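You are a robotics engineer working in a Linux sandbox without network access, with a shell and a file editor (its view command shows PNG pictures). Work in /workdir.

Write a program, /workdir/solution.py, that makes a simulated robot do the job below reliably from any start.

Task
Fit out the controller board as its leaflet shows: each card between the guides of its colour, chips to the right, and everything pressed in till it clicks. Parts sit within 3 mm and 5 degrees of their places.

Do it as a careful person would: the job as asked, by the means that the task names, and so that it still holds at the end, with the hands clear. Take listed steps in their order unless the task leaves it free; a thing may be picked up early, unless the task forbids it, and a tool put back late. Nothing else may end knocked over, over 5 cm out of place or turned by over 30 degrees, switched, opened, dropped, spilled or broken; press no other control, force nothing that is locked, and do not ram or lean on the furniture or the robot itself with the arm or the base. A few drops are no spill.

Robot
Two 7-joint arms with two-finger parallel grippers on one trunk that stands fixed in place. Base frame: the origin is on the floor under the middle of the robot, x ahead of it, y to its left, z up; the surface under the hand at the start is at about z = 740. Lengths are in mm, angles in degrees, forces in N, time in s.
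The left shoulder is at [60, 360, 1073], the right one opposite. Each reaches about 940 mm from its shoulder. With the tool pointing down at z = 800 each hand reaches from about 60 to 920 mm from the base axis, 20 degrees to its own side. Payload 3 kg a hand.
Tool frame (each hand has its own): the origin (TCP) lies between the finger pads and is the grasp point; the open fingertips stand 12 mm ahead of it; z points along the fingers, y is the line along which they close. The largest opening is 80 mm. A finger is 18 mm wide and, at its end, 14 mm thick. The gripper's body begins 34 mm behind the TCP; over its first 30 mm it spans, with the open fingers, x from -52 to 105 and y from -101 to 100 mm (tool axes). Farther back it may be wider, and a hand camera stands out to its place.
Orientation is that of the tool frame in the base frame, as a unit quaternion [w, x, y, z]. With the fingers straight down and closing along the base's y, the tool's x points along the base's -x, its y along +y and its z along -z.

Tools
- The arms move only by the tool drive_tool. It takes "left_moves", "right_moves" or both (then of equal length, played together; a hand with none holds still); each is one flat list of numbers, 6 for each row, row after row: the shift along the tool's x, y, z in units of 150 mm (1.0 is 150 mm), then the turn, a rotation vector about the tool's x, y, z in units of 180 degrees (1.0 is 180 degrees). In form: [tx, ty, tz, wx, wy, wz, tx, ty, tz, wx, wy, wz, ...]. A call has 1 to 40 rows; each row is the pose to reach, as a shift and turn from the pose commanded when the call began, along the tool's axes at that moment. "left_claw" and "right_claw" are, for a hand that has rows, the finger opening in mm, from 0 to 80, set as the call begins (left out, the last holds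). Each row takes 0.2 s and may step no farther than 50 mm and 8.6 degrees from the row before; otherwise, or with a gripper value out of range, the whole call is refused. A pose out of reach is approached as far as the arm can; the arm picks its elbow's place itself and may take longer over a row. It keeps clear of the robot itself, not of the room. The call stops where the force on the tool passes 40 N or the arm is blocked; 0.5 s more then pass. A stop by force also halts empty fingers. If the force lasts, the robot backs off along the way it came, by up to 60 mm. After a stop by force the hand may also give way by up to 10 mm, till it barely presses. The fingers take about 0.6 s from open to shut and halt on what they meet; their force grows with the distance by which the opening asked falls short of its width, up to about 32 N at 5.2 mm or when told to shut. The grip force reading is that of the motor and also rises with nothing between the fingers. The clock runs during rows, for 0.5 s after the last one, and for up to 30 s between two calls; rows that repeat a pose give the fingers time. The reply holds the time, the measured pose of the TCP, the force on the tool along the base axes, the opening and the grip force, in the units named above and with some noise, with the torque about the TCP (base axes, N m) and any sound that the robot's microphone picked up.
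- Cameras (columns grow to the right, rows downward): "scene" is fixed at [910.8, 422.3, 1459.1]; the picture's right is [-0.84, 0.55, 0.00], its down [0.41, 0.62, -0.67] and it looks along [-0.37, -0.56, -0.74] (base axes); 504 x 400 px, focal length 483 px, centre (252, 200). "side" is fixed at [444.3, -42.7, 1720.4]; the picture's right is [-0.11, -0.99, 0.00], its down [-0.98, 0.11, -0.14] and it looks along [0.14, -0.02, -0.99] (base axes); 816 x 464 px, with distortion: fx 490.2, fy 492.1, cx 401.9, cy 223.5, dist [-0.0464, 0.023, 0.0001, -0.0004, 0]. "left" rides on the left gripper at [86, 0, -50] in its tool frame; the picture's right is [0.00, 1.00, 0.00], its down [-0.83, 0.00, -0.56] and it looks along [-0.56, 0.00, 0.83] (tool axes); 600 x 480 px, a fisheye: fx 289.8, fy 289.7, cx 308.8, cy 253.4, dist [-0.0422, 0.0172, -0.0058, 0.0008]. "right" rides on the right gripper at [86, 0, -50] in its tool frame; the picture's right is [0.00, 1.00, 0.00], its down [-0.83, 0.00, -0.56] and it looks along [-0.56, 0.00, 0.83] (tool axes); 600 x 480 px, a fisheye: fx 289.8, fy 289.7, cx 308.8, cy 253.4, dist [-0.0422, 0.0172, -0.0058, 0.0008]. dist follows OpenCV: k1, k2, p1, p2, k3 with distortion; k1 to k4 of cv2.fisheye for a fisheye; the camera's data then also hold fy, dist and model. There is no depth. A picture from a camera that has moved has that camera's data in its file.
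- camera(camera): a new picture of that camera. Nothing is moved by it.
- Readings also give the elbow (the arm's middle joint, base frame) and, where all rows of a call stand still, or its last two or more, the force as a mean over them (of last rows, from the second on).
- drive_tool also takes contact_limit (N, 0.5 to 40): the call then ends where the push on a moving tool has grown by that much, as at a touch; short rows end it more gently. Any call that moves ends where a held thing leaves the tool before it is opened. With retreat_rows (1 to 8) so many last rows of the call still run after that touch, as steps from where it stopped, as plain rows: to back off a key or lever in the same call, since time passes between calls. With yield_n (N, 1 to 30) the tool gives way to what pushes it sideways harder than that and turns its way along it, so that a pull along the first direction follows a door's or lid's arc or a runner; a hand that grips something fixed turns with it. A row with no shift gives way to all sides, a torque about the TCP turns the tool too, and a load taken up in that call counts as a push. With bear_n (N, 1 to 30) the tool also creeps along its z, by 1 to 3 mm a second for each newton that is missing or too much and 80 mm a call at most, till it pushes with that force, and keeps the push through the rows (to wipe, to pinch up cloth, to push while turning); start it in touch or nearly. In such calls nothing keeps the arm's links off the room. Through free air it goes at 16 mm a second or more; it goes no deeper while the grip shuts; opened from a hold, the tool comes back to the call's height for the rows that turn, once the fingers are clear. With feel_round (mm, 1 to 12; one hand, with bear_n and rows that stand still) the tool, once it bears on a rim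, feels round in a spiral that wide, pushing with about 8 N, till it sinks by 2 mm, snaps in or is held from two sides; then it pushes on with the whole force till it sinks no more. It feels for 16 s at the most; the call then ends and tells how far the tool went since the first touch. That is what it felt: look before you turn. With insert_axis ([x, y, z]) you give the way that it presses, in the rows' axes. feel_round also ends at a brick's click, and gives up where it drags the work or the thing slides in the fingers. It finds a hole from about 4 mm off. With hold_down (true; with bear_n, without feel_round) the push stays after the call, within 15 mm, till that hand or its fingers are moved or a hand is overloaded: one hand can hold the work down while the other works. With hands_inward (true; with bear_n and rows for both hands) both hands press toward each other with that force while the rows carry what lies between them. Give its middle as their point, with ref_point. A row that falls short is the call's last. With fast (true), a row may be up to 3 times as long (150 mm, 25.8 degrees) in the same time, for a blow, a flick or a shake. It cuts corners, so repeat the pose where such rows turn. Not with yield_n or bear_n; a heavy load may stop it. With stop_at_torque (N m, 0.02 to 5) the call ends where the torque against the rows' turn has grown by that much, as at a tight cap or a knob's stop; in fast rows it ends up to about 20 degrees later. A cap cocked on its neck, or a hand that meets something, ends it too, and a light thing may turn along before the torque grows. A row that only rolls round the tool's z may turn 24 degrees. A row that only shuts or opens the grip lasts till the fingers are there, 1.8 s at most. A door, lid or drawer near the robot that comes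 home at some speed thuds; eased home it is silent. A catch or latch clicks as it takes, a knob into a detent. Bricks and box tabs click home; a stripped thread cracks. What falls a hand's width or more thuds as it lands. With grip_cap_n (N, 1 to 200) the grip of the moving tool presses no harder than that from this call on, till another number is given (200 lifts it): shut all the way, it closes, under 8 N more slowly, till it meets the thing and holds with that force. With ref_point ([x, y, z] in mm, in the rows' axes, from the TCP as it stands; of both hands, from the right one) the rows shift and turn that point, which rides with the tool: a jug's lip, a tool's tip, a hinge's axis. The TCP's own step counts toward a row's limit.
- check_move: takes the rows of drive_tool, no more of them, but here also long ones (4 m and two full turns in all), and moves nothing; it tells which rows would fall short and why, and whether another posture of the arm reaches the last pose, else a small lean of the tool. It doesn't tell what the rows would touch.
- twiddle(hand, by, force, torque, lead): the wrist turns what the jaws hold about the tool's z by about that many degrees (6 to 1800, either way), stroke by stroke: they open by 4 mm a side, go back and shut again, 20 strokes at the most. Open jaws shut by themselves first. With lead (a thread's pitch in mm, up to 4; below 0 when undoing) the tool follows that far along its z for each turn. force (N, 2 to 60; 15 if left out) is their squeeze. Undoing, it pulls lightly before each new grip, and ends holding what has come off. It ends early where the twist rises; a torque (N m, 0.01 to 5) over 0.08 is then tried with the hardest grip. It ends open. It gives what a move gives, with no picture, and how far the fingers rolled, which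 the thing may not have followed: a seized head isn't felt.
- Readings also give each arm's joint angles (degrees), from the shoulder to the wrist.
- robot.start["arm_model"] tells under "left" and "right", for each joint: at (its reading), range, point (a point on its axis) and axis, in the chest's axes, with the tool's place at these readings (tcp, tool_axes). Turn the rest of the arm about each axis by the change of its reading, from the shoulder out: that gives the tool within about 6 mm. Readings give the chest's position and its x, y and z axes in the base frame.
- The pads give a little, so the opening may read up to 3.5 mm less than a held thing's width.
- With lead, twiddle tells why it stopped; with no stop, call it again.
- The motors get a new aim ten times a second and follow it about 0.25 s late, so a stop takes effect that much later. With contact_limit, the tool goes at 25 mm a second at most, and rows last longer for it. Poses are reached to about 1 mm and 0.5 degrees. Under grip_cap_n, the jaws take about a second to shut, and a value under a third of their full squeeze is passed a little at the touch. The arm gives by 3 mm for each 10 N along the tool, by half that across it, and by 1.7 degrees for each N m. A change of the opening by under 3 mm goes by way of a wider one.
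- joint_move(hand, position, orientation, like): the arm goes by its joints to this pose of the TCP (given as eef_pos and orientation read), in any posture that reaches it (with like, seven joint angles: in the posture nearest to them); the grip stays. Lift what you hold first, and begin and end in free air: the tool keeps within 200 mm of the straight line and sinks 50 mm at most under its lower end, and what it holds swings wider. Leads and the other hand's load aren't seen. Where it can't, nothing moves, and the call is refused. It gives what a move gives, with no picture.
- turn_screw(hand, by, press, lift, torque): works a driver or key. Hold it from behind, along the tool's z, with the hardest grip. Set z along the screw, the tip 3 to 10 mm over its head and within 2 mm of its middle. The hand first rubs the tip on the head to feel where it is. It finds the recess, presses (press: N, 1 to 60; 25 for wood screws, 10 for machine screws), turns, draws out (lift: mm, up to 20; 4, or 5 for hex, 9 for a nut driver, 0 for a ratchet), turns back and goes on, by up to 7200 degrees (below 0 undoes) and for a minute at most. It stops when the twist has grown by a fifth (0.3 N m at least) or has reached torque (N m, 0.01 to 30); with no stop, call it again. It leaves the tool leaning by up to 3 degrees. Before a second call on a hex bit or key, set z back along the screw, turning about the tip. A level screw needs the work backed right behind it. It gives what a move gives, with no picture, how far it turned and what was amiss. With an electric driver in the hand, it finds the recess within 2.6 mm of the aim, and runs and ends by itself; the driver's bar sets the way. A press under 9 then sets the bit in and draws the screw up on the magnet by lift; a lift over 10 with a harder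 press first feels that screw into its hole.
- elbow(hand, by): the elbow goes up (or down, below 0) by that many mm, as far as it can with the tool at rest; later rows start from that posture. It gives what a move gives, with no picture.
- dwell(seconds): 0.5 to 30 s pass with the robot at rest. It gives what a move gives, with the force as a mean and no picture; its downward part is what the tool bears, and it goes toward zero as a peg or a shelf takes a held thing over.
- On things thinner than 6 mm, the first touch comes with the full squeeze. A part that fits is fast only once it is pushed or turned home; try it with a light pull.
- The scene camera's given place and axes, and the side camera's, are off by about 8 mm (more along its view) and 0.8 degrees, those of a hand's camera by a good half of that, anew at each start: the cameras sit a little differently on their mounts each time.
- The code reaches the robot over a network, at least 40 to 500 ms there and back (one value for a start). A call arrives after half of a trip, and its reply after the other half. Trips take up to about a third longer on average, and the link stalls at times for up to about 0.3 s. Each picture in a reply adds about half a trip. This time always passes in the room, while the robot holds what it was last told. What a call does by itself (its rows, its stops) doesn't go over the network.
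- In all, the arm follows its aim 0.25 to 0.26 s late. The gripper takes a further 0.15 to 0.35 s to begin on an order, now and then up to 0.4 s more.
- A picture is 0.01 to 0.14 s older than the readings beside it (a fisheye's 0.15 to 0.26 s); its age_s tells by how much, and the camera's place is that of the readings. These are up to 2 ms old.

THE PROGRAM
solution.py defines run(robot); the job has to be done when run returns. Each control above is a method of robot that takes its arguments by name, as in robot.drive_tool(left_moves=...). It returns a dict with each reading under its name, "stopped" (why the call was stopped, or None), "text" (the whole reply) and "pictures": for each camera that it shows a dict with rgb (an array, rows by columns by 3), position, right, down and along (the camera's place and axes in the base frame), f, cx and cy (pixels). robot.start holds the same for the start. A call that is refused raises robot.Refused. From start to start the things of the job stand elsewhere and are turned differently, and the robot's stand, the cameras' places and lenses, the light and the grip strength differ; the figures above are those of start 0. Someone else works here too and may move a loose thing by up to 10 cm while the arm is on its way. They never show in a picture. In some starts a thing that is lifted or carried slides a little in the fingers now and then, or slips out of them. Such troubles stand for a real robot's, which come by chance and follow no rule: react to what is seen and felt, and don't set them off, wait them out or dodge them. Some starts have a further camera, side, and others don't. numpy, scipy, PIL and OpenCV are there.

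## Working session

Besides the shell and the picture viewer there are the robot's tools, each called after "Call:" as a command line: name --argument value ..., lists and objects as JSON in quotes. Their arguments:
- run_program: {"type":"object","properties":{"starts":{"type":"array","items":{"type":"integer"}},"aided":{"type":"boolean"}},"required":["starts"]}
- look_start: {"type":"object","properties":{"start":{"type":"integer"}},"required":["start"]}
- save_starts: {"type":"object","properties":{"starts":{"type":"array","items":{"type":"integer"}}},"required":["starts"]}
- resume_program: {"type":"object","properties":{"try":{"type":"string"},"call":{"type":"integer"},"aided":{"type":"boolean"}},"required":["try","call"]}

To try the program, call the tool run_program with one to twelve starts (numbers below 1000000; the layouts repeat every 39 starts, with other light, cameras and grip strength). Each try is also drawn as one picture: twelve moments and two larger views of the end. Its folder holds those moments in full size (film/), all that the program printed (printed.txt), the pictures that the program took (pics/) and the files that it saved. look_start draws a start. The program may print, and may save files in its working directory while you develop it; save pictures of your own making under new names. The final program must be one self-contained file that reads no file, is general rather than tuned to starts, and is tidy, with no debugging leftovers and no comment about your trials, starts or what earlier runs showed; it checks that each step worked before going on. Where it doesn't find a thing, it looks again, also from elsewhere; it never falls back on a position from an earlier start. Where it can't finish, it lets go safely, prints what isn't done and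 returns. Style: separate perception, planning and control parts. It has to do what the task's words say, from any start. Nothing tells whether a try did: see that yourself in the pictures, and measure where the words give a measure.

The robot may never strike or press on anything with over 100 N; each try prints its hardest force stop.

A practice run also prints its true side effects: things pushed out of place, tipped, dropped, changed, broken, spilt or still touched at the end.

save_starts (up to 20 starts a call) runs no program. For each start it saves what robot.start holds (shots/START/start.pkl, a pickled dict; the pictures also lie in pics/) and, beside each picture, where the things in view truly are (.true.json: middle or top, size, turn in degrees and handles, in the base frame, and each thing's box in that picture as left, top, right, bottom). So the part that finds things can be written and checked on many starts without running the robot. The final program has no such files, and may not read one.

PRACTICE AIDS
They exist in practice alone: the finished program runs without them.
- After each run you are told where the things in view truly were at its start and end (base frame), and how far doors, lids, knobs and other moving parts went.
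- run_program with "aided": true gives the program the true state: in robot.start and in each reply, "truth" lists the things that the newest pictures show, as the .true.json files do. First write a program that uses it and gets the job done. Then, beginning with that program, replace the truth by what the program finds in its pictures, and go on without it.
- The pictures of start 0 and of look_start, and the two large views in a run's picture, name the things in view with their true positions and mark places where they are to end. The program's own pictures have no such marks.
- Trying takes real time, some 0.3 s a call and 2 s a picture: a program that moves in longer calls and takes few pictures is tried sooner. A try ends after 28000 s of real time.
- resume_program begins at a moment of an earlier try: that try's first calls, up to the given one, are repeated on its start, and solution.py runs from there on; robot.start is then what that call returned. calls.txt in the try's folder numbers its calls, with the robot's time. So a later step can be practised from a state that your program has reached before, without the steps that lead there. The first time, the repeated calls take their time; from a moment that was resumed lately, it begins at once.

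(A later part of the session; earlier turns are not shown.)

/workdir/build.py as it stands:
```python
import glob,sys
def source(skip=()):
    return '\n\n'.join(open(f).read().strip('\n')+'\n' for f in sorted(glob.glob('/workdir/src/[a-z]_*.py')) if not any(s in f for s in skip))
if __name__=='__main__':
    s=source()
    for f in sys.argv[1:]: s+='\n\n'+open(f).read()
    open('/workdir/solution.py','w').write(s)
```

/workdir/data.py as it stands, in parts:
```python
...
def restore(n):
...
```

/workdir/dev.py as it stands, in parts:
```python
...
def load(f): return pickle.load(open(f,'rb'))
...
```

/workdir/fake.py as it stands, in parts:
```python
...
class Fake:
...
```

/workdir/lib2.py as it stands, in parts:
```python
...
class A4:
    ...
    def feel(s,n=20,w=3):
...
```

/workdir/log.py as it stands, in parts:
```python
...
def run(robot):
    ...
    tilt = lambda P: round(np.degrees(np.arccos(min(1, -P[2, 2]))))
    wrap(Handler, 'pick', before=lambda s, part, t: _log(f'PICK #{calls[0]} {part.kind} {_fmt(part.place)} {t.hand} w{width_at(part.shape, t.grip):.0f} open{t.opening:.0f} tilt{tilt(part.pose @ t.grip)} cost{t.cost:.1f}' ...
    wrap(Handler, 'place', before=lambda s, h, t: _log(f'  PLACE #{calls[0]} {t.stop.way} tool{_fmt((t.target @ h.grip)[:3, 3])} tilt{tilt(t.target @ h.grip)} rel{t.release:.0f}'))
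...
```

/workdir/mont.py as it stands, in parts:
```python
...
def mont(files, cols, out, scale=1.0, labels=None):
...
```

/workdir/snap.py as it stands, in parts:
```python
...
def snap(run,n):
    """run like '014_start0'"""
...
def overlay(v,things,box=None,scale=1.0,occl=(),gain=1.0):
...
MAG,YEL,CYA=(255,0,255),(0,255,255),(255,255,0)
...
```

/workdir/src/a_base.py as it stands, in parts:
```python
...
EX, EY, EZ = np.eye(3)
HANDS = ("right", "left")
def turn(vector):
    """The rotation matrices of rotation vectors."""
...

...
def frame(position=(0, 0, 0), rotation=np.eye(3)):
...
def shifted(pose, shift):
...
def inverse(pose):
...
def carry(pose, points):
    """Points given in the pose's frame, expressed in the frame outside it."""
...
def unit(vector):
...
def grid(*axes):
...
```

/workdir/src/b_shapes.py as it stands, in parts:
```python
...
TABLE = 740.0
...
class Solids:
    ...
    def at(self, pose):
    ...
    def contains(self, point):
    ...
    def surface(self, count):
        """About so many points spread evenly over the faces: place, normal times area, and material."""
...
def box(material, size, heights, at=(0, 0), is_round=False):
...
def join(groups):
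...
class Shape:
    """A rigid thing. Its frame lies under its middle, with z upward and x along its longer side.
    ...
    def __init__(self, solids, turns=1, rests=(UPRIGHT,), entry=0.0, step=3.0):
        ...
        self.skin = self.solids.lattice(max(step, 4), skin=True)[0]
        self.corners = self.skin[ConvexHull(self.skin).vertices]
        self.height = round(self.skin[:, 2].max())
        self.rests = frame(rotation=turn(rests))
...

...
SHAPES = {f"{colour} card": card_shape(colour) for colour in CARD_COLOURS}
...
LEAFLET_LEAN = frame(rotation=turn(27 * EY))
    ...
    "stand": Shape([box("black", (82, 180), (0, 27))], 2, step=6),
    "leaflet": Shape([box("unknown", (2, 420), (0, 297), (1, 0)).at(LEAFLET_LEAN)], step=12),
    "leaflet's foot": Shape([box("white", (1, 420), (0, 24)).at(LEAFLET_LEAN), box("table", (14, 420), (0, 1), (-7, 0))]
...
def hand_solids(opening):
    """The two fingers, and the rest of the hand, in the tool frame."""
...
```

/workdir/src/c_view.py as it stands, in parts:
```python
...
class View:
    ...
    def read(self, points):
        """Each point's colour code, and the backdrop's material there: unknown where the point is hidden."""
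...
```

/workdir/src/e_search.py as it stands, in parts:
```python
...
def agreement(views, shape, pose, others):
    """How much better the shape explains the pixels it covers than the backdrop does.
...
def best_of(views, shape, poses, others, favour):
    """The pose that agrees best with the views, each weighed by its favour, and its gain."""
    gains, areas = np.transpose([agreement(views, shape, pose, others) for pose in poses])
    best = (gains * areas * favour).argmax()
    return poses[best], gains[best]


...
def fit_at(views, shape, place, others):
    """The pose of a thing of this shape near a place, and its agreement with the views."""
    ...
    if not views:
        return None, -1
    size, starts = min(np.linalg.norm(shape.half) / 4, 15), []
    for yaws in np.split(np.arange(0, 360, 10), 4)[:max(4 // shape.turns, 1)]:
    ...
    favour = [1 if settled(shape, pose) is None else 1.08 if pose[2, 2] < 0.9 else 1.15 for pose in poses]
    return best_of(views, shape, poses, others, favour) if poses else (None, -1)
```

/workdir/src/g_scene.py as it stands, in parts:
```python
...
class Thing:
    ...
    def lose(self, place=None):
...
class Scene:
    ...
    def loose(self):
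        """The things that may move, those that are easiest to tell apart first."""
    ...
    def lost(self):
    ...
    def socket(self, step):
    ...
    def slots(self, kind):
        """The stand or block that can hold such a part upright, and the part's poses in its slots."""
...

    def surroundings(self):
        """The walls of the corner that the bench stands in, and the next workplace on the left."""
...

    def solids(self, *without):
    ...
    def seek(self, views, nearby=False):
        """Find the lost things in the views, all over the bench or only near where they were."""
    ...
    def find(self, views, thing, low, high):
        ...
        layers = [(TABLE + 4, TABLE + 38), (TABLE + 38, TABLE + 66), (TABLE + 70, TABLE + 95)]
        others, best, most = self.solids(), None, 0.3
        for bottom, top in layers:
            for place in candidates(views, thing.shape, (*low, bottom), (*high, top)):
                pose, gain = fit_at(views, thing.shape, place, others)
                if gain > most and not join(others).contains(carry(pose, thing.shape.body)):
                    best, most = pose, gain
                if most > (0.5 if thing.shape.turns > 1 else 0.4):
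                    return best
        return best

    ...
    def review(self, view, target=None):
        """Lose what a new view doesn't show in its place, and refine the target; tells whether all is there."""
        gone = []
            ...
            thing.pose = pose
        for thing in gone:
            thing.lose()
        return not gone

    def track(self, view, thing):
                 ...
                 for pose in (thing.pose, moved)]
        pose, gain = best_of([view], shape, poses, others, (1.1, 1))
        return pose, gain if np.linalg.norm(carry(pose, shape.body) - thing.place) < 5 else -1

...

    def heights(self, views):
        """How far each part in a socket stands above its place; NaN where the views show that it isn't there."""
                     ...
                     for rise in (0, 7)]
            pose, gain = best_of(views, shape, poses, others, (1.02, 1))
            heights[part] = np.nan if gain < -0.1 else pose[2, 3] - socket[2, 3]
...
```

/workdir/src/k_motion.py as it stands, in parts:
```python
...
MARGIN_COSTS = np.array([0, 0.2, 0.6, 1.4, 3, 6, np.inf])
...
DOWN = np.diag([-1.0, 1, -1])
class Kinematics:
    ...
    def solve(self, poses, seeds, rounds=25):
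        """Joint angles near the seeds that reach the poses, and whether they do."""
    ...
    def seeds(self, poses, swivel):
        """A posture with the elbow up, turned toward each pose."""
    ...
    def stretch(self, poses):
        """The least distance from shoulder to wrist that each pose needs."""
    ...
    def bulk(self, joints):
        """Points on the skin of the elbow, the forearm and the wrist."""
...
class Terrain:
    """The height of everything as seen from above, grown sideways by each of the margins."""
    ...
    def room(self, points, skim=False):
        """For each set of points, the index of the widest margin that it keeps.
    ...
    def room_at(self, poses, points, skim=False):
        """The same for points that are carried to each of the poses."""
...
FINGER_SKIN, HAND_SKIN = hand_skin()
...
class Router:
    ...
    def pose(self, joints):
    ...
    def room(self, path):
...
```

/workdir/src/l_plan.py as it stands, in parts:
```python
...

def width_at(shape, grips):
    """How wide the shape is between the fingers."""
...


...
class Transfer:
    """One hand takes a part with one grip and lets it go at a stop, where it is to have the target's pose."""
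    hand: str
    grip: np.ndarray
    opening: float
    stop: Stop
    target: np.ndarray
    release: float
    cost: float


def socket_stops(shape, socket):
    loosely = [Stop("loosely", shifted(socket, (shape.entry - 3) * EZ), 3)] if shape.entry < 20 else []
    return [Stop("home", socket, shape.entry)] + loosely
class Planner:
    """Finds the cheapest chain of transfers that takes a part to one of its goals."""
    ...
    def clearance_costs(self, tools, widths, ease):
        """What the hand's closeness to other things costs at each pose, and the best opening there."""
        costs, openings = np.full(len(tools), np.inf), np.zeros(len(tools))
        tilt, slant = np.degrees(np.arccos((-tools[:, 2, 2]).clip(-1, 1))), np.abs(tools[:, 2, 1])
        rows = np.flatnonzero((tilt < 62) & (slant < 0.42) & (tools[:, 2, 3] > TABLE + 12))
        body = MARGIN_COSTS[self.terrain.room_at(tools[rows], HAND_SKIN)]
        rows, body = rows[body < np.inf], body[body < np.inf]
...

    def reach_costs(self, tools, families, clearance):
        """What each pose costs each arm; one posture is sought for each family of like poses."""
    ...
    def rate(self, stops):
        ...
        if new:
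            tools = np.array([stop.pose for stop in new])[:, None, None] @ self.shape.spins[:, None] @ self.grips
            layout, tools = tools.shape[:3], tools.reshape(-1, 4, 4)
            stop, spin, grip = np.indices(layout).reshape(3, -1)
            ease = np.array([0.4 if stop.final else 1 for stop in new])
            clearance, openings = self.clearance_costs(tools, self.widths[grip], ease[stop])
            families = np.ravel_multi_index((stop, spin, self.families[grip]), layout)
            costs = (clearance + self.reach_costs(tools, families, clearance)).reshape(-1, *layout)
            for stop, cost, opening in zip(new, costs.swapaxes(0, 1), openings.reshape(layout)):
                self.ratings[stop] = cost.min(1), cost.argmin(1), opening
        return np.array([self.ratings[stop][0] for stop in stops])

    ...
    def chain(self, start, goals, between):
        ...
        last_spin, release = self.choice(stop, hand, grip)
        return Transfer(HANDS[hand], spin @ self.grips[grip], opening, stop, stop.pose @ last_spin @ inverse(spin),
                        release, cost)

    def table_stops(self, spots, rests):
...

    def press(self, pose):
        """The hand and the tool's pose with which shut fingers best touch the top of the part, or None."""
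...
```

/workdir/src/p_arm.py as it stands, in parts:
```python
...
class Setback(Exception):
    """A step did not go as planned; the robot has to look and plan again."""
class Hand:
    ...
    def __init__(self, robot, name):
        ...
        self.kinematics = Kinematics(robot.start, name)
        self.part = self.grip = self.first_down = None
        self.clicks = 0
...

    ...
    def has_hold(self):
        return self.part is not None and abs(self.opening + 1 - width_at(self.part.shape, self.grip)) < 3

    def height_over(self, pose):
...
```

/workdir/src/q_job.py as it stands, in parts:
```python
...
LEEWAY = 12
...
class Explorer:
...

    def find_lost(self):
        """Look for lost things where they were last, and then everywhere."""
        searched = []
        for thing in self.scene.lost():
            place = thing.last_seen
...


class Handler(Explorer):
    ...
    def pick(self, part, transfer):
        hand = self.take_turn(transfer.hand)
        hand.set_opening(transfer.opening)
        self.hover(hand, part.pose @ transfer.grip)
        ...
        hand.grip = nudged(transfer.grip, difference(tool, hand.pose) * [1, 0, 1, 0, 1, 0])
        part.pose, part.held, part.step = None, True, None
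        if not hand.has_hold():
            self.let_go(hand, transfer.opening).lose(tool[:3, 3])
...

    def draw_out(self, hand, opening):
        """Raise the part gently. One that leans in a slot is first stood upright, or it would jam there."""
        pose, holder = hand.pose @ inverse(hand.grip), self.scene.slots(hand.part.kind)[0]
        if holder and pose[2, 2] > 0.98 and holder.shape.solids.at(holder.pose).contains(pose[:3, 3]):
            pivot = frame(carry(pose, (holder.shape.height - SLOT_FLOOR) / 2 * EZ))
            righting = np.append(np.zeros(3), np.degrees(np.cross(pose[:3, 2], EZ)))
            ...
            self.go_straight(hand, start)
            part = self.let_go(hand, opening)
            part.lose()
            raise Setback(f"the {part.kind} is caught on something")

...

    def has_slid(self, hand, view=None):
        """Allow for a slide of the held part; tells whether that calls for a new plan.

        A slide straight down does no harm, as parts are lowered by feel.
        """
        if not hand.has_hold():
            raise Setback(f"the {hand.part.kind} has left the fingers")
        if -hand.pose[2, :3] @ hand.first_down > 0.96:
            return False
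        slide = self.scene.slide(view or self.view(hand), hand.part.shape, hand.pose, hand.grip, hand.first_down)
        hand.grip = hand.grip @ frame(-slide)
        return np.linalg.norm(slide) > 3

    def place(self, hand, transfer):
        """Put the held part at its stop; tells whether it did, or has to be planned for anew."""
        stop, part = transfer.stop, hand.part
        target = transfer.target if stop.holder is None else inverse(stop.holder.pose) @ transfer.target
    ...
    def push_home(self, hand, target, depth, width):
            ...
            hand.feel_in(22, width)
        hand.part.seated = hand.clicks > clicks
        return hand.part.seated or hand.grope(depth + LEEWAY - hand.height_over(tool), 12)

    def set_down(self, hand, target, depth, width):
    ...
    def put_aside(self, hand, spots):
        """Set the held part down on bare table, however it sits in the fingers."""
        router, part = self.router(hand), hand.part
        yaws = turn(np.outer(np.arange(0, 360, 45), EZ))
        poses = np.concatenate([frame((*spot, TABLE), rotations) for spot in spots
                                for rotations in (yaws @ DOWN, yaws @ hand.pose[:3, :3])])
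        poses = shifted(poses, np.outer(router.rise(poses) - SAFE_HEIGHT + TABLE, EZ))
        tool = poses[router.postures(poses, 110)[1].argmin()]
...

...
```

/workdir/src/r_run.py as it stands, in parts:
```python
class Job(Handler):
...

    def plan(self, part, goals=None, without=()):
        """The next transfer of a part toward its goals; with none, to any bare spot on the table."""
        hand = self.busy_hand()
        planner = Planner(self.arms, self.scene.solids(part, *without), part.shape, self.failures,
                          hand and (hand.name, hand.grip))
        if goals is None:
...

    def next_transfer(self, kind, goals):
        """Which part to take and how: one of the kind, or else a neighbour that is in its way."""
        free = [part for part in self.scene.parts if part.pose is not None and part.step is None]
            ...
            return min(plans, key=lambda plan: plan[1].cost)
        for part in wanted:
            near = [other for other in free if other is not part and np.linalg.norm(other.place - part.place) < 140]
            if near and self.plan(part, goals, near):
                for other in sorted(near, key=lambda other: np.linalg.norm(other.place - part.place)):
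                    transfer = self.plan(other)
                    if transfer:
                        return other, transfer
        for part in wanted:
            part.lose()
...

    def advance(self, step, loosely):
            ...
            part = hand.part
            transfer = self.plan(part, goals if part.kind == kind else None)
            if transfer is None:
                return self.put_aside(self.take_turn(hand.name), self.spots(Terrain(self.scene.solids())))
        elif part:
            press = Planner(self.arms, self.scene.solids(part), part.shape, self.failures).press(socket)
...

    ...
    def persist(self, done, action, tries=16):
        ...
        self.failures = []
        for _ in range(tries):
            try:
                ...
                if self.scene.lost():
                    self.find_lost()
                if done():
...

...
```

```bash
cd /workdir && python - <<'EOF'
def sub(p,*pairs):
    s=open(p).read()
    for a,b in pairs:
        assert s.count(a)==1,(p,a,s.count(a)); s=s.replace(a,b)
    open(p,'w').write(s)
sub('src/b_shapes.py',
 ('box("unknown", (2, 420), (0, 297), (1, 0)).at(LEAFLET_LEAN)], step=12)','box("unknown", (140, 420), (0, 297), (70, 0)).at(LEAFLET_LEAN)], step=30)'))
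sub('src/e_search.py',
 ('''    """The pose that agrees best with the views, each weighed by its favour, and its gain."""''','''    """The pose that agrees best with the views, each weighed by its favour, with its gain and area."""'''),
 ('return poses[best], gains[best]','return poses[best], gains[best], areas[best]'),
 ('''        return None, -1
''','''        return None, -1, 0
'''),
 ('else (None, -1)','else (None, -1, 0)'))
sub('src/g_scene.py',
 ('''        others, best, most = self.solids(), None, 0.3
''','''        others, best, most = self.solids(), None, 0.1
'''),
 ('''                pose, gain = fit_at(views, thing.shape, place, others)
                if gain > most and not join(others).contains(carry(pose, thing.shape.body)):
                    best, most = pose, gain
                if most > (0.5 if thing.shape.turns > 1 else 0.4):
                    return best
''','''                pose, gain, area = fit_at(views, thing.shape, place, others)
                worth = gain ** 2 * area / thing.shape.shadow
                if gain > 0.3 and worth > most and not join(others).contains(carry(pose, thing.shape.body)):
                    best, most = pose, worth
                    if gain > 0.45 and worth > 0.8:
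                        return best
'''),
 ('pose, gain = best_of([view], shape, poses, others, (1.1, 1))','pose, gain, _ = best_of([view], shape, poses, others, (1.1, 1))'),
 ('pose, gain = best_of(views, shape, poses, others, (1.02, 1))','pose, gain, _ = best_of(views, shape, poses, others, (1.02, 1))'),
 ('''    def surroundings(self):''','''    def holder_of(self, kind, pose):
        """The stand or block in whose slot such a part stands, or None."""
        holder = self.slots(kind)[0]
        inside = holder and pose[2, 2] > 0.98 and holder.shape.solids.at(holder.pose).contains(pose[:3, 3])
        return holder if inside else None

    def surroundings(self):'''),
 ('''        for thing in gone:
            thing.lose()
        return not gone
''','''        holders = {thing: self.holder_of(thing.kind, thing.pose) for thing in self.loose() if thing.pose is not None}
        doubtful = gone + [holders[thing] for thing in gone]
        for thing, holder in holders.items():
            if thing in doubtful or (holder and holder in doubtful):
                thing.lose()
        return not gone
'''),
 ('''        """Lose what a new view doesn't show in its place, and refine the target; tells whether all is there."""''',
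  '''        """Refine the target, and lose what the view doesn't show in its place; tells whether all is there.

        A holder may have moved together with the parts in its slots, so these are lost together.
        """'''))
sub('src/b_shapes.py',
 ('''        self.corners = self.skin[ConvexHull(self.skin).vertices]
''','''        hull = ConvexHull(self.skin)
        self.corners, self.shadow = self.skin[hull.vertices], hull.area / 4
'''))
sub('src/l_plan.py',
 ('''def width_at(shape, grips):''','''def snatches(shape, pose):
    """Rough ways to take a thing however it lies: the tool's poses, how wide it is there, and what each costs."""
    points, normals, _ = shape.solids.at(pose).surface(int(3 * shape.shadow))
    middle, bit, found = points.mean(0), np.linalg.norm(normals[0]), []
    for yaw, pitch, slant in grid(range(0, 360, 15), (-45, -30, -15, 0, 15, 30, 45), (-18, 0, 18)):
        rotation = turn(yaw * EZ) @ turn(slant * EX) @ turn(pitch * EY) @ DOWN
        local, facing = (points - middle) @ rotation, unit(normals) @ rotation[:, 1]
        places = grid(np.arange(-36, 37, 4), local[:, 2].min() + np.arange(-6, 28, 2.5))
        contacts = []
        for side in (-1, 1):
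            face = local[side * facing > 0.8]
            under = (np.abs(face[:, 0] - places[:, :1]) < 7) & (np.abs(face[:, 2] - places[:, 1:]) < 9.5)
            reach = np.where(under, side * face[:, 1], -1e3)
            touching = under & (reach > reach.max(1, keepdims=True, initial=-1e3) - 1.5)
            contacts.append((touching @ face / touching.sum(1, keepdims=True).clip(1), bit * touching.sum(1)))
        (first, second), areas = map(np.array, zip(*contacts))
        width, centre = (second - first)[:, 1], (first + second) / 2
        skew = np.linalg.norm((second - first)[:, ::2], axis=1) / width.clip(1)
        cost = 60 / areas.min(0).clip(1) + 4 * skew + np.linalg.norm(centre @ rotation[:2].T, axis=1) / 8
        rows = np.flatnonzero((areas.min(0) > 8) & (skew < 0.5) & (width > 7) & (width < 74))
        tools = frame(middle, rotation) @ frame(np.insert(places[rows], 1, centre[rows, 1], 1))
        found.append((tools, np.ceil(width[rows]), cost[rows]))
    return map(np.concatenate, zip(*found))


def width_at(shape, grips):'''),
 ('''    """One hand takes a part with one grip and lets it go at a stop, where it is to have the target's pose."""
    hand: str
    grip: np.ndarray
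    opening: float
    stop: Stop
    target: np.ndarray
    release: float
    cost: float
''','''    """One hand takes a part with one grip and lets it go at a stop, where it is to have the target's pose.

    With no stop, the grip is a rough one that only serves to put the part aside.
    """
    hand: str
    grip: np.ndarray
    opening: float
    cost: float
    stop: Stop = None
    target: np.ndarray = None
    release: float = 0
'''),
 ('''        tilt, slant = np.degrees(np.arccos((-tools[:, 2, 2]).clip(-1, 1))), np.abs(tools[:, 2, 1])
        rows = np.flatnonzero((tilt < 62) & (slant < 0.42) & (tools[:, 2, 3] > TABLE + 12))
''','''        tilt, slant = np.degrees(np.arccos((-tools[:, 2, 2]).clip(-1, 1))), np.abs(tools[:, 2, 1])
        rows = np.flatnonzero(tools[:, 2, 3] > TABLE + 12)
'''),
 ('''            tools = np.array([stop.pose for stop in new])[:, None, None] @ self.shape.spins[:, None] @ self.grips
            layout, tools = tools.shape[:3], tools.reshape(-1, 4, 4)
            stop, spin, grip = np.indices(layout).reshape(3, -1)
            ease = np.array([0.4 if stop.final else 1 for stop in new])
            clearance, openings = self.clearance_costs(tools, self.widths[grip], ease[stop])
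            families = np.ravel_multi_index((stop, spin, self.families[grip]), layout)
            costs = (clearance + self.reach_costs(tools, families, clearance)).reshape(-1, *layout)
            for stop, cost, opening in zip(new, costs.swapaxes(0, 1), openings.reshape(layout)):
                self.ratings[stop] = cost.min(1), cost.argmin(1), opening
''','''            poses = np.array([stop.pose for stop in new])[:, None] @ self.shape.spins
            slant, rise = (poses[..., 2, :3] @ self.grips[:, :3, k].T for k in (1, 2))
            stop, spin, grip = np.nonzero((rise < -0.47) & (np.abs(slant) < 0.42))
            tools, ease = poses[stop, spin] @ self.grips[grip], np.array([0.4 if s.final else 1 for s in new])
            costs, openings = np.full((len(HANDS), *rise.shape), np.inf, np.float32), np.zeros(rise.shape, np.float32)
            clearance, openings[stop, spin, grip] = self.clearance_costs(tools, self.widths[grip], ease[stop])
            families = np.ravel_multi_index((stop, spin, self.families[grip]), rise.shape)
            costs[:, stop, spin, grip] = clearance + self.reach_costs(tools, families, clearance)
            for stop, cost, opening in zip(new, costs.swapaxes(0, 1), openings):
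                self.ratings[stop] = cost.min(1), cost.argmin(1), opening
'''),
 ('''        return Transfer(HANDS[hand], spin @ self.grips[grip], opening, stop, stop.pose @ last_spin @ inverse(spin),
                        release, cost)
''','''        return Transfer(HANDS[hand], spin @ self.grips[grip], opening, cost, stop,
                        stop.pose @ last_spin @ inverse(spin), release)
'''),
 ('''    def press(self, pose):''','''    def snatch(self, pose):
        """The best rough grip on a part, or None; here the part itself has to be among the solids."""
        tools, widths, costs = snatches(self.shape, pose)
        clearance, openings = self.clearance_costs(tools, widths, np.ones(len(tools)))
        families = np.unique(tools[:, :3, :3].round(3) + 0, axis=0, return_inverse=True)[1].ravel()
        costs = costs + clearance + self.reach_costs(tools, families, clearance)
        if costs.min(initial=np.inf) == np.inf:
            return None
        hand, best = np.unravel_index(costs.argmin(), costs.shape)
        return Transfer(HANDS[hand], inverse(pose) @ tools[best], openings[best], costs.min())

    def press(self, pose):'''))
sub('src/p_arm.py',
 ('self.part = self.grip = self.first_down = None','self.part = self.grip = self.width = self.first_down = None'),
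 ('''        return self.part is not None and abs(self.opening + 1 - width_at(self.part.shape, self.grip)) < 3
''','''        return self.part is not None and self.opening > 1

    def knows_grip(self):
        """Whether the part sits in the fingers as planned."""
        return self.width is not None and abs(self.opening + 1 - self.width) < 3
'''))
sub('src/q_job.py',
 ('''    def find_lost(self):
        """Look for lost things where they were last, and then everywhere."""
        searched = []
        for thing in self.scene.lost():''','''    def find_lost(self, nearby):
        """Look for lost things everywhere; if nearby, first where they were last."""
        searched = []
        for thing in self.scene.lost() if nearby else []:'''),
 ('''        part.pose, part.held, part.step = None, True, None
        if not hand.has_hold():''','''        hand.width = transfer.stop and width_at(part.shape, hand.grip)
        part.pose, part.held, part.step = None, True, None
        if not (hand.knows_grip() if transfer.stop else hand.has_hold()):'''),
 ('''        pose, holder = hand.pose @ inverse(hand.grip), self.scene.slots(hand.part.kind)[0]
        if holder and pose[2, 2] > 0.98 and holder.shape.solids.at(holder.pose).contains(pose[:3, 3]):
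''','''        part, pose = hand.part, hand.pose @ inverse(hand.grip)
        holder = self.scene.holder_of(part.kind, pose)
        if holder:
'''),
 ('''            part = self.let_go(hand, opening)
            part.lose()
''','''            self.let_go(hand, opening).lose()
'''),
 ('''    def has_slid(self, hand, view=None):
        """Allow for a slide of the held part; tells whether that calls for a new plan.

        A slide straight down does no harm, as parts are lowered by feel.
        """
        if not hand.has_hold():
            raise Setback(f"the {hand.part.kind} has left the fingers")
        if -hand.pose[2, :3] @ hand.first_down > 0.96:
            return False
        slide = self.scene.slide(view or self.view(hand), hand.part.shape, hand.pose, hand.grip, hand.first_down)
        hand.grip = hand.grip @ frame(-slide)
        return np.linalg.norm(slide) > 3
''','''    def has_slid(self, hand, view=None):
        """Allow for a slide of the held part; tells whether that calls for a new plan.

        A slide straight down does no harm, as parts are lowered by feel.
        """
        if not hand.has_hold():
            raise Setback(f"the {hand.part.kind} has left the fingers")
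        shape, slide = hand.part.shape, np.zeros(3)
        if -hand.pose[2, :3] @ hand.first_down < 0.96:
            view = view or self.view(hand)
            slide = self.scene.slide(view, shape, hand.pose, hand.grip, hand.first_down)
            hand.grip = hand.grip @ frame(-slide)
        if view and self.scene.rules_out(view, shape, hand.pose @ inverse(hand.grip)):
            hand.width = None
        return np.linalg.norm(slide) > 3 or not hand.knows_grip()
'''),
 ('''        hand.part.seated = hand.clicks > clicks
        return hand.part.seated or hand.grope(depth + LEEWAY - hand.height_over(tool), 12)
''','''        hand.part.seated = hand.clicks > clicks and hand.height_over(tool) > -LEEWAY
        return hand.part.seated or hand.grope(depth + LEEWAY - hand.height_over(tool), 12)
'''),
 ('''        poses = np.concatenate([frame((*spot, TABLE), rotations) for spot in spots
                                for rotations in (yaws @ DOWN, yaws @ hand.pose[:3, :3])])
''','''        poses = np.concatenate([frame((*spot, TABLE), yaws @ hand.pose[:3, :3]) for spot in spots])
'''),
 ('''        router, part = self.router(hand), hand.part
        yaws = turn(np.outer(np.arange(0, 360, 45), EZ))
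''','''        router, yaws = self.router(hand), turn(np.outer(np.arange(0, 360, 45), EZ))
'''))
sub('src/g_scene.py',
 ('''    def heights(self, views):''','''    def rules_out(self, view, shape, pose):
        """Whether the view clearly shows that a held part is not in this pose."""
        gain, area = agreement([view], shape, pose, self.solids())
        return gain < -0.2 and area > 150

    def heights(self, views):'''))
sub('src/r_run.py',
 ('''        for part in wanted:
            near = [other for other in free if other is not part and np.linalg.norm(other.place - part.place) < 140]
            if near and self.plan(part, goals, near):
                for other in sorted(near, key=lambda other: np.linalg.norm(other.place - part.place)):
                    transfer = self.plan(other)
                    if transfer:
                        return other, transfer
''','''        for part in wanted:
            near = sorted(free, key=lambda other: np.linalg.norm(other.place - part.place))
            for other in [other for other in near if np.linalg.norm(other.place - part.place) < 110]:
                transfer = (other is not part and self.plan(other)) or self.snatch(other)
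                if transfer:
                    return other, transfer
'''),
 ('''        """Which part to take and how: one of the kind, or else a neighbour that is in its way."""''',
  '''        """Which part to take and how: one of the kind toward its goals, or else it or a neighbour into the open."""'''),
 ('''    def next_transfer(self, kind, goals):''','''    def snatch(self, part):
        return Planner(self.arms, self.scene.solids(), part.shape, self.failures).snatch(part.pose)

    def next_transfer(self, kind, goals):'''),
 ('def plan(self, part, goals=None, without=()):','def plan(self, part, goals=None):'),
 ('self.scene.solids(part, *without), part.shape, self.failures,\n                          hand and','self.scene.solids(part), part.shape, self.failures,\n                          hand and'),
 ('''            transfer = self.plan(part, goals if part.kind == kind else None)
            if transfer is None:
                return self.put_aside(self.take_turn(hand.name), self.spots(Terrain(self.scene.solids())))
''','''            transfer = hand.knows_grip() and self.plan(part, goals if part.kind == kind else None)
'''),
 ('''        hand = self.take_turn(transfer.hand)
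        self.failures.append((hand.name''','''        hand = self.take_turn(self.busy_hand().name)
        if not (transfer and transfer.stop):
            return self.put_aside(hand, self.spots(Terrain(self.scene.solids())))
        self.failures.append((hand.name'''),
 ('for _ in range(tries):','for attempt in range(tries):'),
 ('self.find_lost()','self.find_lost(nearby=attempt % 5 < 4)'))
EOF
cat > t_s.py <<'EOF'
from snap import *
from fake import Fake
import resource
def show(J,part,step):
    t=time.time(); kind=part.kind
    p,tr=J.next_transfer(kind,socket_stops(SHAPES[kind],J.scene.socket(step))); T=p.pose@tr.grip
    print(p.kind,tr.hand,'open',tr.opening,'cost',tr.cost,tr.stop and tr.stop.way,'tool',T[:3,3],'z',T[:3,2],'y',T[:3,1],round(time.time()-t,1),'s',resource.getrusage(0).ru_maxrss//1000,'MB'); return p,tr,T
J=Job(Fake(1)); J.scene=load('tmp/sc469.pkl'); show(J,J.scene.parts[7],7)
S=load('runs/018_start470/snap.pkl')[1]; n=[i for i,s in enumerate(S) if i>20 and s['things'][5]['pose'] is not None]; print(n[:5])
sc=snap('018_start470',22)[0]; vs=[snap('018_start470',i)[1] for i in range(21,25)]; sc.seek(vs,True); J.scene=sc; print(sc.parts[3].place)
p,tr,T=show(J,sc.parts[3],3)
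class H: pass
ims=[overlay(v,[(p.shape,p.pose,MAG),(Shape([hand_solids(tr.opening)[0]]),T,YEL)]) for v in vs[:2]]
sc,V,tags,TT=restore(433)
for t,q in zip(sc.loose(),load('tmp/p433.pkl')): t.pose=q
J.scene=sc; g=[p for p in sc.parts if p.kind=='green plug'][0]; p,tr,T=show(J,g,12)
ims+=[overlay(v,[(p.shape,p.pose,MAG),(Shape([hand_solids(tr.opening)[0]]),T,YEL)]) for v in sorted(V,key=lambda v:np.linalg.norm(v.eye-g.place))[:2]]
mont(ims,2,'v/a.png')
EOF
python t_s.py
```

```text
memory cell right open 48.0 cost 17.69487774054282 table tool [ 747.06 -132.08  773.8 ] z [ 0.16  0.07 -0.98] y [-0.99 -0.02 -0.16] 20.9 s 532 MB
[]
[536.02 -21.62 746.5 ]
green card right open 47.0 cost 3.3871294012029862 None tool [511.18 -24.79 762.3 ] z [-0. -0. -1.] y [-0.5   0.87  0.  ] 2.7 s 532 MBTraceback (most recent call last):
  File "/workdir/t_s.py", line 16, in <module>
    J.scene=sc; g=[p for p in sc.parts if p.kind=='green plug'][0]; p,tr,T=show(J,g,12)
                                                                           ~~~~^^^^^^^^
  File "/workdir/t_s.py", line 6, in show
    p,tr=J.next_transfer(kind,socket_stops(SHAPES[kind],J.scene.socket(step))); T=p.pose@tr.grip
         ~~~~~~~~~~~~~~~^^^^^^^^^^^^^^^^^^^^^^^^^^^^^^^^^^^^^^^^^^^^^^^^^^^^^^
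  File "/workdir/src/r_run.py", line 64, in next_transfer
    raise Setback(f"there is no way to take a {kind} to its place")
dev.Setback: there is no way to take a green plug to its place
```

```bash
cd /workdir && cat > t_s2.py <<'EOF'
from snap import *
from fake import Fake
J=Job(Fake(4))
sc,V,tags,TT=restore(433)
for t,q in zip(sc.loose(),load('tmp/p433.pkl')): t.pose=q
J.scene=sc; g=[p for p in sc.parts if p.kind=='green plug'][0]; print(g.pose,sc.leaflet.pose)
ims=[overlay(v,[(g.shape,g.pose,MAG),(sc.leaflet.shape,sc.leaflet.pose,YEL)]) for v in sorted(V,key=lambda v:np.linalg.norm(v.eye-g.place))[:4]]
mont(ims,2,'v/a.png')
for thick in (140,2):
    SHAPES['leaflet']=Shape([box("unknown", (thick, 420), (0, 297), (thick/2, 0)).at(LEAFLET_LEAN)], step=30)
    P=Planner(J.arms,sc.solids(),g.shape); tools,widths,costs=snatches(g.shape,g.pose)
    body=MARGIN_COSTS[P.terrain.room_at(tools,HAND_SKIN)]
    cl,op=P.clearance_costs(tools,widths,np.ones(len(tools))); print(len(tools),(body<np.inf).sum(),(cl<np.inf).sum())
    print(P.snatch(g.pose))
EOF
python t_s2.py
```

```text
[[   0.98   -0.19   -0.    928.33]
 [   0.19    0.98    0.   -226.93]
 [  -0.     -0.      1.    740.  ]
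 [   0.      0.      0.      1.  ]] [[  1.     0.04   0.   827.65]
 [ -0.04   1.     0.    35.21]
 [ -0.    -0.     1.   740.23]
 [  0.     0.     0.     1.  ]]
18406 499 335
None
18406 548 350
None
```

View /workdir/v/a.png

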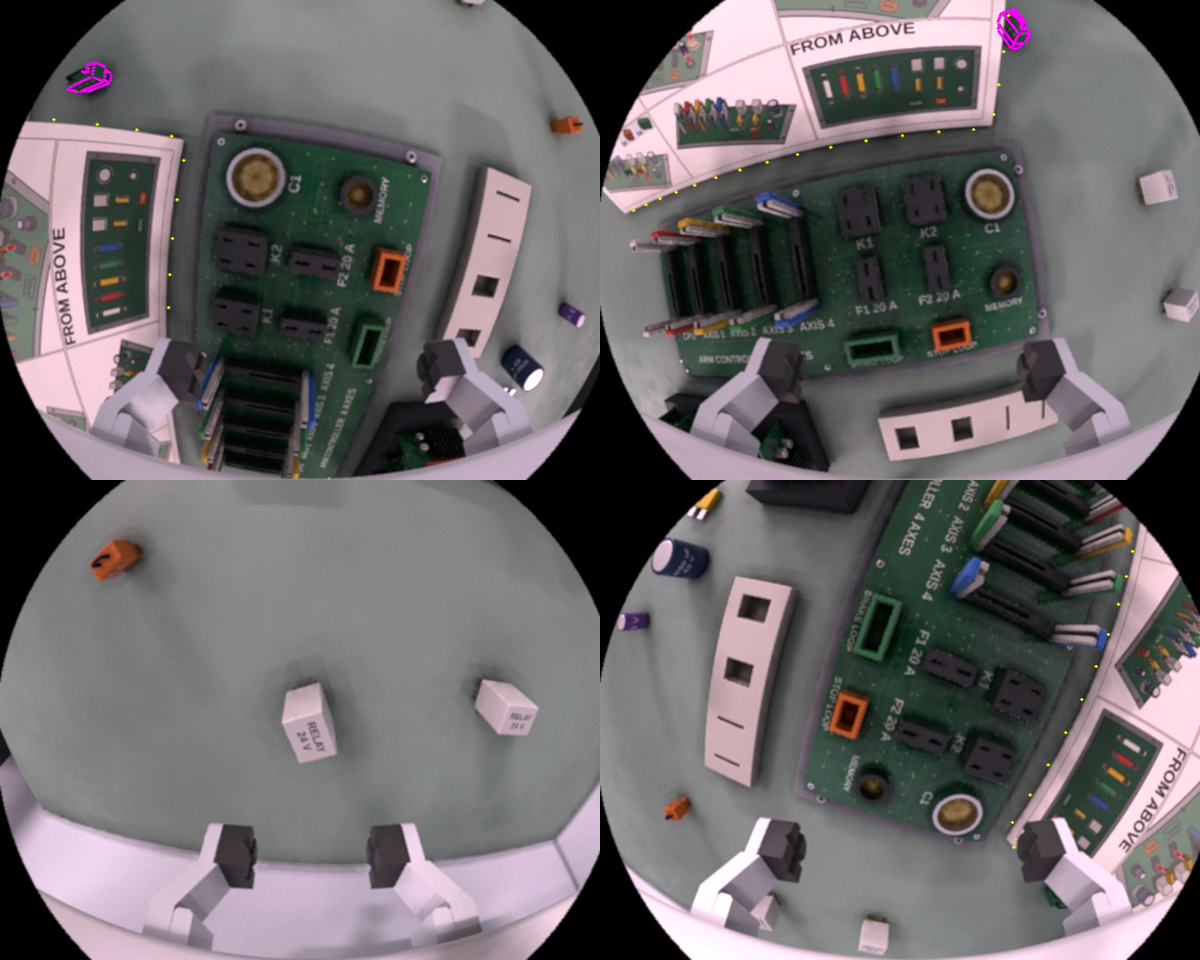

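```bash
cd /workdir && sed -i 's/(skew < 0.5)/(skew < 0.8)/; s/(-45, -30, -15, 0, 15, 30, 45), (-18, 0, 18)/(-55, -45, -30, -15, 0, 15, 30, 45, 55), (-18, 0, 18)/' src/l_plan.py && cat > t_s2.py <<'EOF'
from snap import *
from fake import Fake
J=Job(Fake(4))
sc,V,tags,TT=restore(433)
for t,q in zip(sc.loose(),load('tmp/p433.pkl')): t.pose=q
J.scene=sc; g=[p for p in sc.parts if p.kind=='green plug'][0]
for d in ([0,0,0],[1.5,1,0],[-1,-1.5,0]):
    g.pose=shifted(g.pose,d); t=time.time()
    P=Planner(J.arms,sc.solids(),g.shape); tools,widths,costs=snatches(g.shape,g.pose)
    cl,op=P.clearance_costs(tools,widths,np.ones(len(tools))); st=J.arms['right'].stretch(tools); print(len(tools),(cl<np.inf).sum(),np.sort(st[cl<np.inf])[:200:20])
    tr=P.snatch(g.pose)
    if tr: T=g.pose@tr.grip; print(tr.opening,tr.cost,'tool',T[:3,3],'z',T[:3,2],'y',T[:3,1],J.arms['right'].stretch(T),time.time()-t)
EOF
python t_s2.py
```

```text
33440 408 [692.15 705.47 737.82 742.83 749.23 754.73 762.15 763.71 765.27 767.26]
33440 383 [693.67 724.31 740.25 745.53 751.78 762.11 764.27 765.7  767.46 770.27]
33440 418 [692.58 705.31 735.53 740.86 747.12 752.38 762.08 763.77 765.29 767.39]
```

```bash
cd /workdir && cat >> t_s2.py <<'EOF'
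ok=np.flatnonzero((cl<np.inf)&(st<716)); r=P.routers[0]; seen=set()
for k in ok:
    key=tuple(tools[k,:3,:3].round(2).ravel())
    if key in seen: continue
    seen.add(key); T=tools[k][None]; print(T[0,:3,3],'z',T[0,:3,2],'x',T[0,:3,0],st[k].round(),cl[k].round(1),costs[k].round(1),widths[k])
    for sw in (0,-30,30,-60):
        low,re=r.arm.solve(T,r.arm.seeds(T,sw)); hi,ri=r.arm.solve(shifted(T,110*EZ),low); print('   ',sw,low[0].round(),re,ri,r.terrain.room(r.arm.bulk(low)),r.terrain.room(r.arm.bulk(hi)))
EOF
python t_s2.py
```

```text
33440 408 [692.15 705.47 737.82 742.83 749.23 754.73 762.15 763.71 765.27 767.26]
33440 383 [693.67 724.31 740.25 745.53 751.78 762.11 764.27 765.7  767.46 770.27]
33440 418 [692.58 705.31 735.53 740.86 747.12 752.38 762.08 763.77 765.29 767.39]
[ 913.35 -236.55  775.64] z [ 0.5   0.54 -0.67] x [0.72 0.16 0.67] 700.0 10.8 9.3 11.0
    0 [ -20.   88.   51.   53.  -16.   22. -203.] [False] [False] [0] [6]
    -30 [  -6.   80.   24.   49.   30.   26. -203.] [False] [False] [0] [6]
    30 [ -22.   92.   59.   52.  -31.   24. -203.] [False] [ True] [0] [6]
    -60 [   8.   83.   -6.   38.   64.   37. -203.] [False] [False] [0] [0]
[ 913.66 -236.3   774.85] z [ 0.62  0.56 -0.55] x [0.62 0.07 0.78] 693.0 8.2 9.0 11.0
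    0 [ -27.   93.   66.   57.  -36.   13. -203.] [False] [ True] [6] [6]
    -30 [   6.   93.   10.   12.   41.   40. -203.] [False] [False] [0] [0]
    30 [ -28.   93.   68.   58.  -41.   13. -203.] [False] [ True] [6] [6]
    -60 [   4.   93.   -9.   12.   62.   39. -203.] [False] [False] [0] [0]
[ 911.97 -236.01  757.81] z [ 0.5   0.5  -0.71] x [0.5  0.5  0.71] 704.0 3.6 7.9 18.0
    0 [ -23.   93.   65.   50.  -47.   26. -203.] [False] [False] [1] [6]
    -30 [   5.   93.   10.   12.   29.   44. -203.] [False] [False] [0] [0]
    30 [ -25.   93.   69.   51.  -53.   27. -203.] [False] [False] [2] [6]
    -60 [   5.   93.   -7.   12.   47.   44. -203.] [False] [False] [0] [0]
[ 911.85 -236.17  764.65] z [ 0.58  0.58 -0.57] x [0.41 0.41 0.82] 697.0 3.2 5.2 17.0
    0 [ -31.   93.   75.   59.  -58.   19. -203.] [False] [False] [6] [6]
    -30 [   5.   93.   14.   12.   36.   42. -203.] [False] [False] [0] [0]
    30 [ -32.   93.   76.   60.  -61.   19. -203.] [False] [False] [6] [6]
    -60 [   5.   93.   -3.   12.   53.   41. -203.] [False] [False] [0] [0]
```

```bash
cd /workdir && python - <<'EOF'
p='src/l_plan.py'; s=open(p).read()
s=s.replace("(-55, -45, -30, -15, 0, 15, 30, 45, 55), (-18, 0, 18))","range(-48, 49, 12), range(-30, 31, 10))").replace("side * facing > 0.8","side * facing > 0.6")
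open(p,'w').write(s)
EOF
cat > t_s2.py <<'EOF'
from snap import *
from fake import Fake
J=Job(Fake(4))
sc,V,tags,TT=restore(433)
for t,q in zip(sc.loose(),load('tmp/p433.pkl')): t.pose=q
J.scene=sc; g=[p for p in sc.parts if p.kind=='green plug'][0]
t=time.time()
P=Planner(J.arms,sc.solids(),g.shape); tools,widths,costs=snatches(g.shape,g.pose); print(time.time()-t)
cl,op=P.clearance_costs(tools,widths,np.ones(len(tools))); st=J.arms['right'].stretch(tools); print(len(tools),(cl<np.inf).sum(),time.time()-t)
fam=np.unique(tools[:, :3, :3].round(3) + 0, axis=0, return_inverse=True)[1].ravel()
rc=P.reach_costs(tools,fam,cl)[0]
ok=np.flatnonzero((cl<np.inf)&(st<716)); ok=ok[np.argsort((cl+costs)[ok])]; r=P.routers[0]; seen=set()
for k in ok:
    if fam[k] in seen: continue
    seen.add(fam[k]); T=tools[k][None]
    rng=np.random.default_rng(0); seeds=rng.uniform(r.arm.low,r.arm.high,(60,7)); TT=np.repeat(T,60,0); low,re=r.arm.solve(TT,seeds,60); free=r.terrain.room(r.arm.bulk(low))==0
    print(T[0,:3,3],'z',T[0,:3,2],'x',T[0,:3,0],st[k].round(),cl[k].round(1),costs[k].round(1),widths[k],rc[k].round(1),(re&free).sum(),low[re&free][:1].round())
EOF
python t_s2.py
```

```text
3.632352828979492
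86866 843 5.810027837753296
[ 912.36 -234.87  761.25] z [ 0.53  0.53 -0.67] x [0.47 0.47 0.74] 701.0 4.5 4.6 18.0 inf 10 [[-15.  85.  42.  53.   2.  19. 113.]]
[ 917.7  -232.83  762.61] z [ 0.44  0.61 -0.66] x [0.56 0.38 0.73] 716.0 4.3 6.2 22.0 inf 5 [[ 17.  92. -45.  32. 106.  53. 103.]]
[ 911.64 -235.4   767.66] z [ 0.42  0.42 -0.81] x [-0.57 -0.57 -0.59] 709.0 6.5 6.1 17.0 1.2 13 [[  2.  78.   8.  45.  30.  32. -65.]]
[ 911.64 -235.4   767.66] z [ 0.42  0.42 -0.81] x [0.57 0.57 0.59] 709.0 6.5 6.1 17.0 3.0 7 [[ 24.  88. -49.  41.  93.  50. 105.]]
[ 923.56 -232.37  774.08] z [ 0.48  0.13 -0.87] x [ 0.26 -0.97  0.  ] 713.0 7.2 6.8 35.0 inf 14 [[  16.   82.  -17.   41.   32.   31. -111.]]
[ 923.28 -227.54  775.26] z [ 0.47  0.59 -0.66] x [0.22 0.64 0.73] 714.0 6.7 7.8 27.0 inf 11 [[-13.  91.  50.  40.  -7.  30.  98.]]
[ 923.19 -226.34  772.55] z [ 0.53  0.37 -0.76] x [-0.23 -0.8  -0.55] 707.0 7.8 6.9 29.0 1.2 11 [[ 15.  81. -15.  43.  62.  29. -98.]]
[ 912.3  -236.17  774.54] z [ 0.53  0.57 -0.63] x [0.71 0.11 0.7 ] 698.0 6.6 9.3 11.0 inf 6 [[ 26.  84. -46.  50. 115.  50. 110.]]
[ 912.48 -239.9   768.46] z [ 0.42  0.44 -0.8 ] x [-0.32 -0.75 -0.58] 709.0 8.5 8.1 13.0 1.3 15 [[ 13.  81. -18.  42.  64.  41. -92.]]
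[ 911.85 -234.89  760.6 ] z [ 0.61  0.44 -0.66] x [0.38 0.56 0.73] 694.0 11.3 5.8 19.0 0.7 11 [[-15.  84.  40.  57.  -4.   9. 113.]]
[ 910.68 -239.1   768.42] z [ 0.39  0.01 -0.92] x [-0.43 -0.88 -0.2 ] 713.0 12.0 8.9 10.0 inf 14 [[-12.  93.  63.  37. -80.  50. -35.]]
```

```bash
cd /workdir && cat > tmp/x1.py <<'EOF'
def _work(self):
    for step in self.undone()[:1]:
        self.persist(lambda: step not in self.undone(), lambda: self.advance(step, loosely=False), tries=7)
Job.work=_work
Job.withdraw=lambda s:None
EOF
python - <<'EOF'
p='log.py'; s=open(p).read()
s=s.replace("w{width_at(part.shape, t.grip):.0f} open","{'w%.0f' % width_at(part.shape, t.grip) if t.stop else 'ROUGH'} open")
open(p,'w').write(s)
EOF
python res.py 018_start470 21 tmp/x1.py
```

```text
call 107 107 207.7 s camera
```

Call:
resume_program --try "018_start470" --call 107 --aided true

```text
start 470: the program ran to its end; ended at 605 s after 200 calls; force stops 0; side effects: ctl elbow is still touched; picture: runs/020_start470/film.png
truly, at the start (base frame, mm): white circuit card middle [555.0, 98.0, 787.0], turned -90.0 degrees; red circuit card middle [555.0, 25.0, 787.0], turned -90.0 degrees; yellow circuit card middle [555.0, 169.0, 787.0], turned -90.0 degrees; green circuit card middle [555.0, 61.0, 787.0], turned -90.0 degrees; blue circuit card middle [555.0, 133.0, 787.0], turned -90.0 degrees; relay middle [452.0, -50.0, 762.0], turned 14.0 degrees; blade fuse middle [524.0, -153.0, 744.0], turned 82.0 degrees; relay middle [521.0, -87.0, 762.0], turned 44.0 degrees; blade fuse middle [619.0, -101.0, 744.0], turned -88.0 degrees; green loop plug middle [585.0, -366.0, 759.0], turned -104.0 degrees; orange loop plug middle [630.0, -238.0, 759.0], turned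 50.0 degrees; capacitor middle [760.0, -249.0, 763.0], turned -154.0 degrees; memory cell middle [676.0, -252.0, 757.0], turned -7.0 degrees; card stand middle [555.0, 100.0, 753.0], turned -90.0 degrees; controller leaflet middle [931.0, -20.0, 873.0], turned -93.0 degrees; parts block middle [575.0, -118.0, 747.0], turned -90.0 degrees
truly, at the end (base frame, mm): white circuit card middle [738.0, 135.0, 797.0], turned -90.0 degrees; red circuit card middle [738.0, 97.0, 797.0], turned -90.0 degrees; yellow circuit card middle [738.0, 61.0, 797.0], turned -90.0 degrees; green circuit card middle [739.0, 33.0, 853.0], turned -90.0 degrees; blue circuit card middle [555.0, 133.0, 787.0], turned -90.0 degrees; relay middle [430.0, -58.0, 750.0], turned 111.0 degrees; blade fuse middle [524.0, -153.0, 744.0], turned 82.0 degrees; relay middle [504.0, -103.0, 750.0], turned 37.0 degrees; blade fuse middle [619.0, -101.0, 744.0], turned -88.0 degrees; green loop plug middle [585.0, -366.0, 759.0], turned -104.0 degrees; orange loop plug middle [630.0, -238.0, 759.0], turned 50.0 degrees; capacitor middle [760.0, -249.0, 763.0], turned -154.0 degrees; memory cell middle [676.0, -252.0, 757.0], turned -7.0 degrees; controller leaflet middle [931.0, -20.0, 873.0], turned -93.0 degrees; card stand middle [555.0, 100.0, 753.0], turned -90.0 degrees; parts block middle [578.0, -121.0, 747.0], turned -91.0 degrees
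Trying again, as the right arm was stopped on its way.
Trying again, as something is no longer where it was.
Trying again, as something is no longer where it was.
Trying again, as the right arm was stopped on its way.
Trying again, as the green card did not go in.
Giving up, as too many tries failed.
Not done: green card, blue card, relay, relay, memory cell, capacitor, fuse, fuse, orange plug, green plug.
cpu 44 sim 605 calls 197
```

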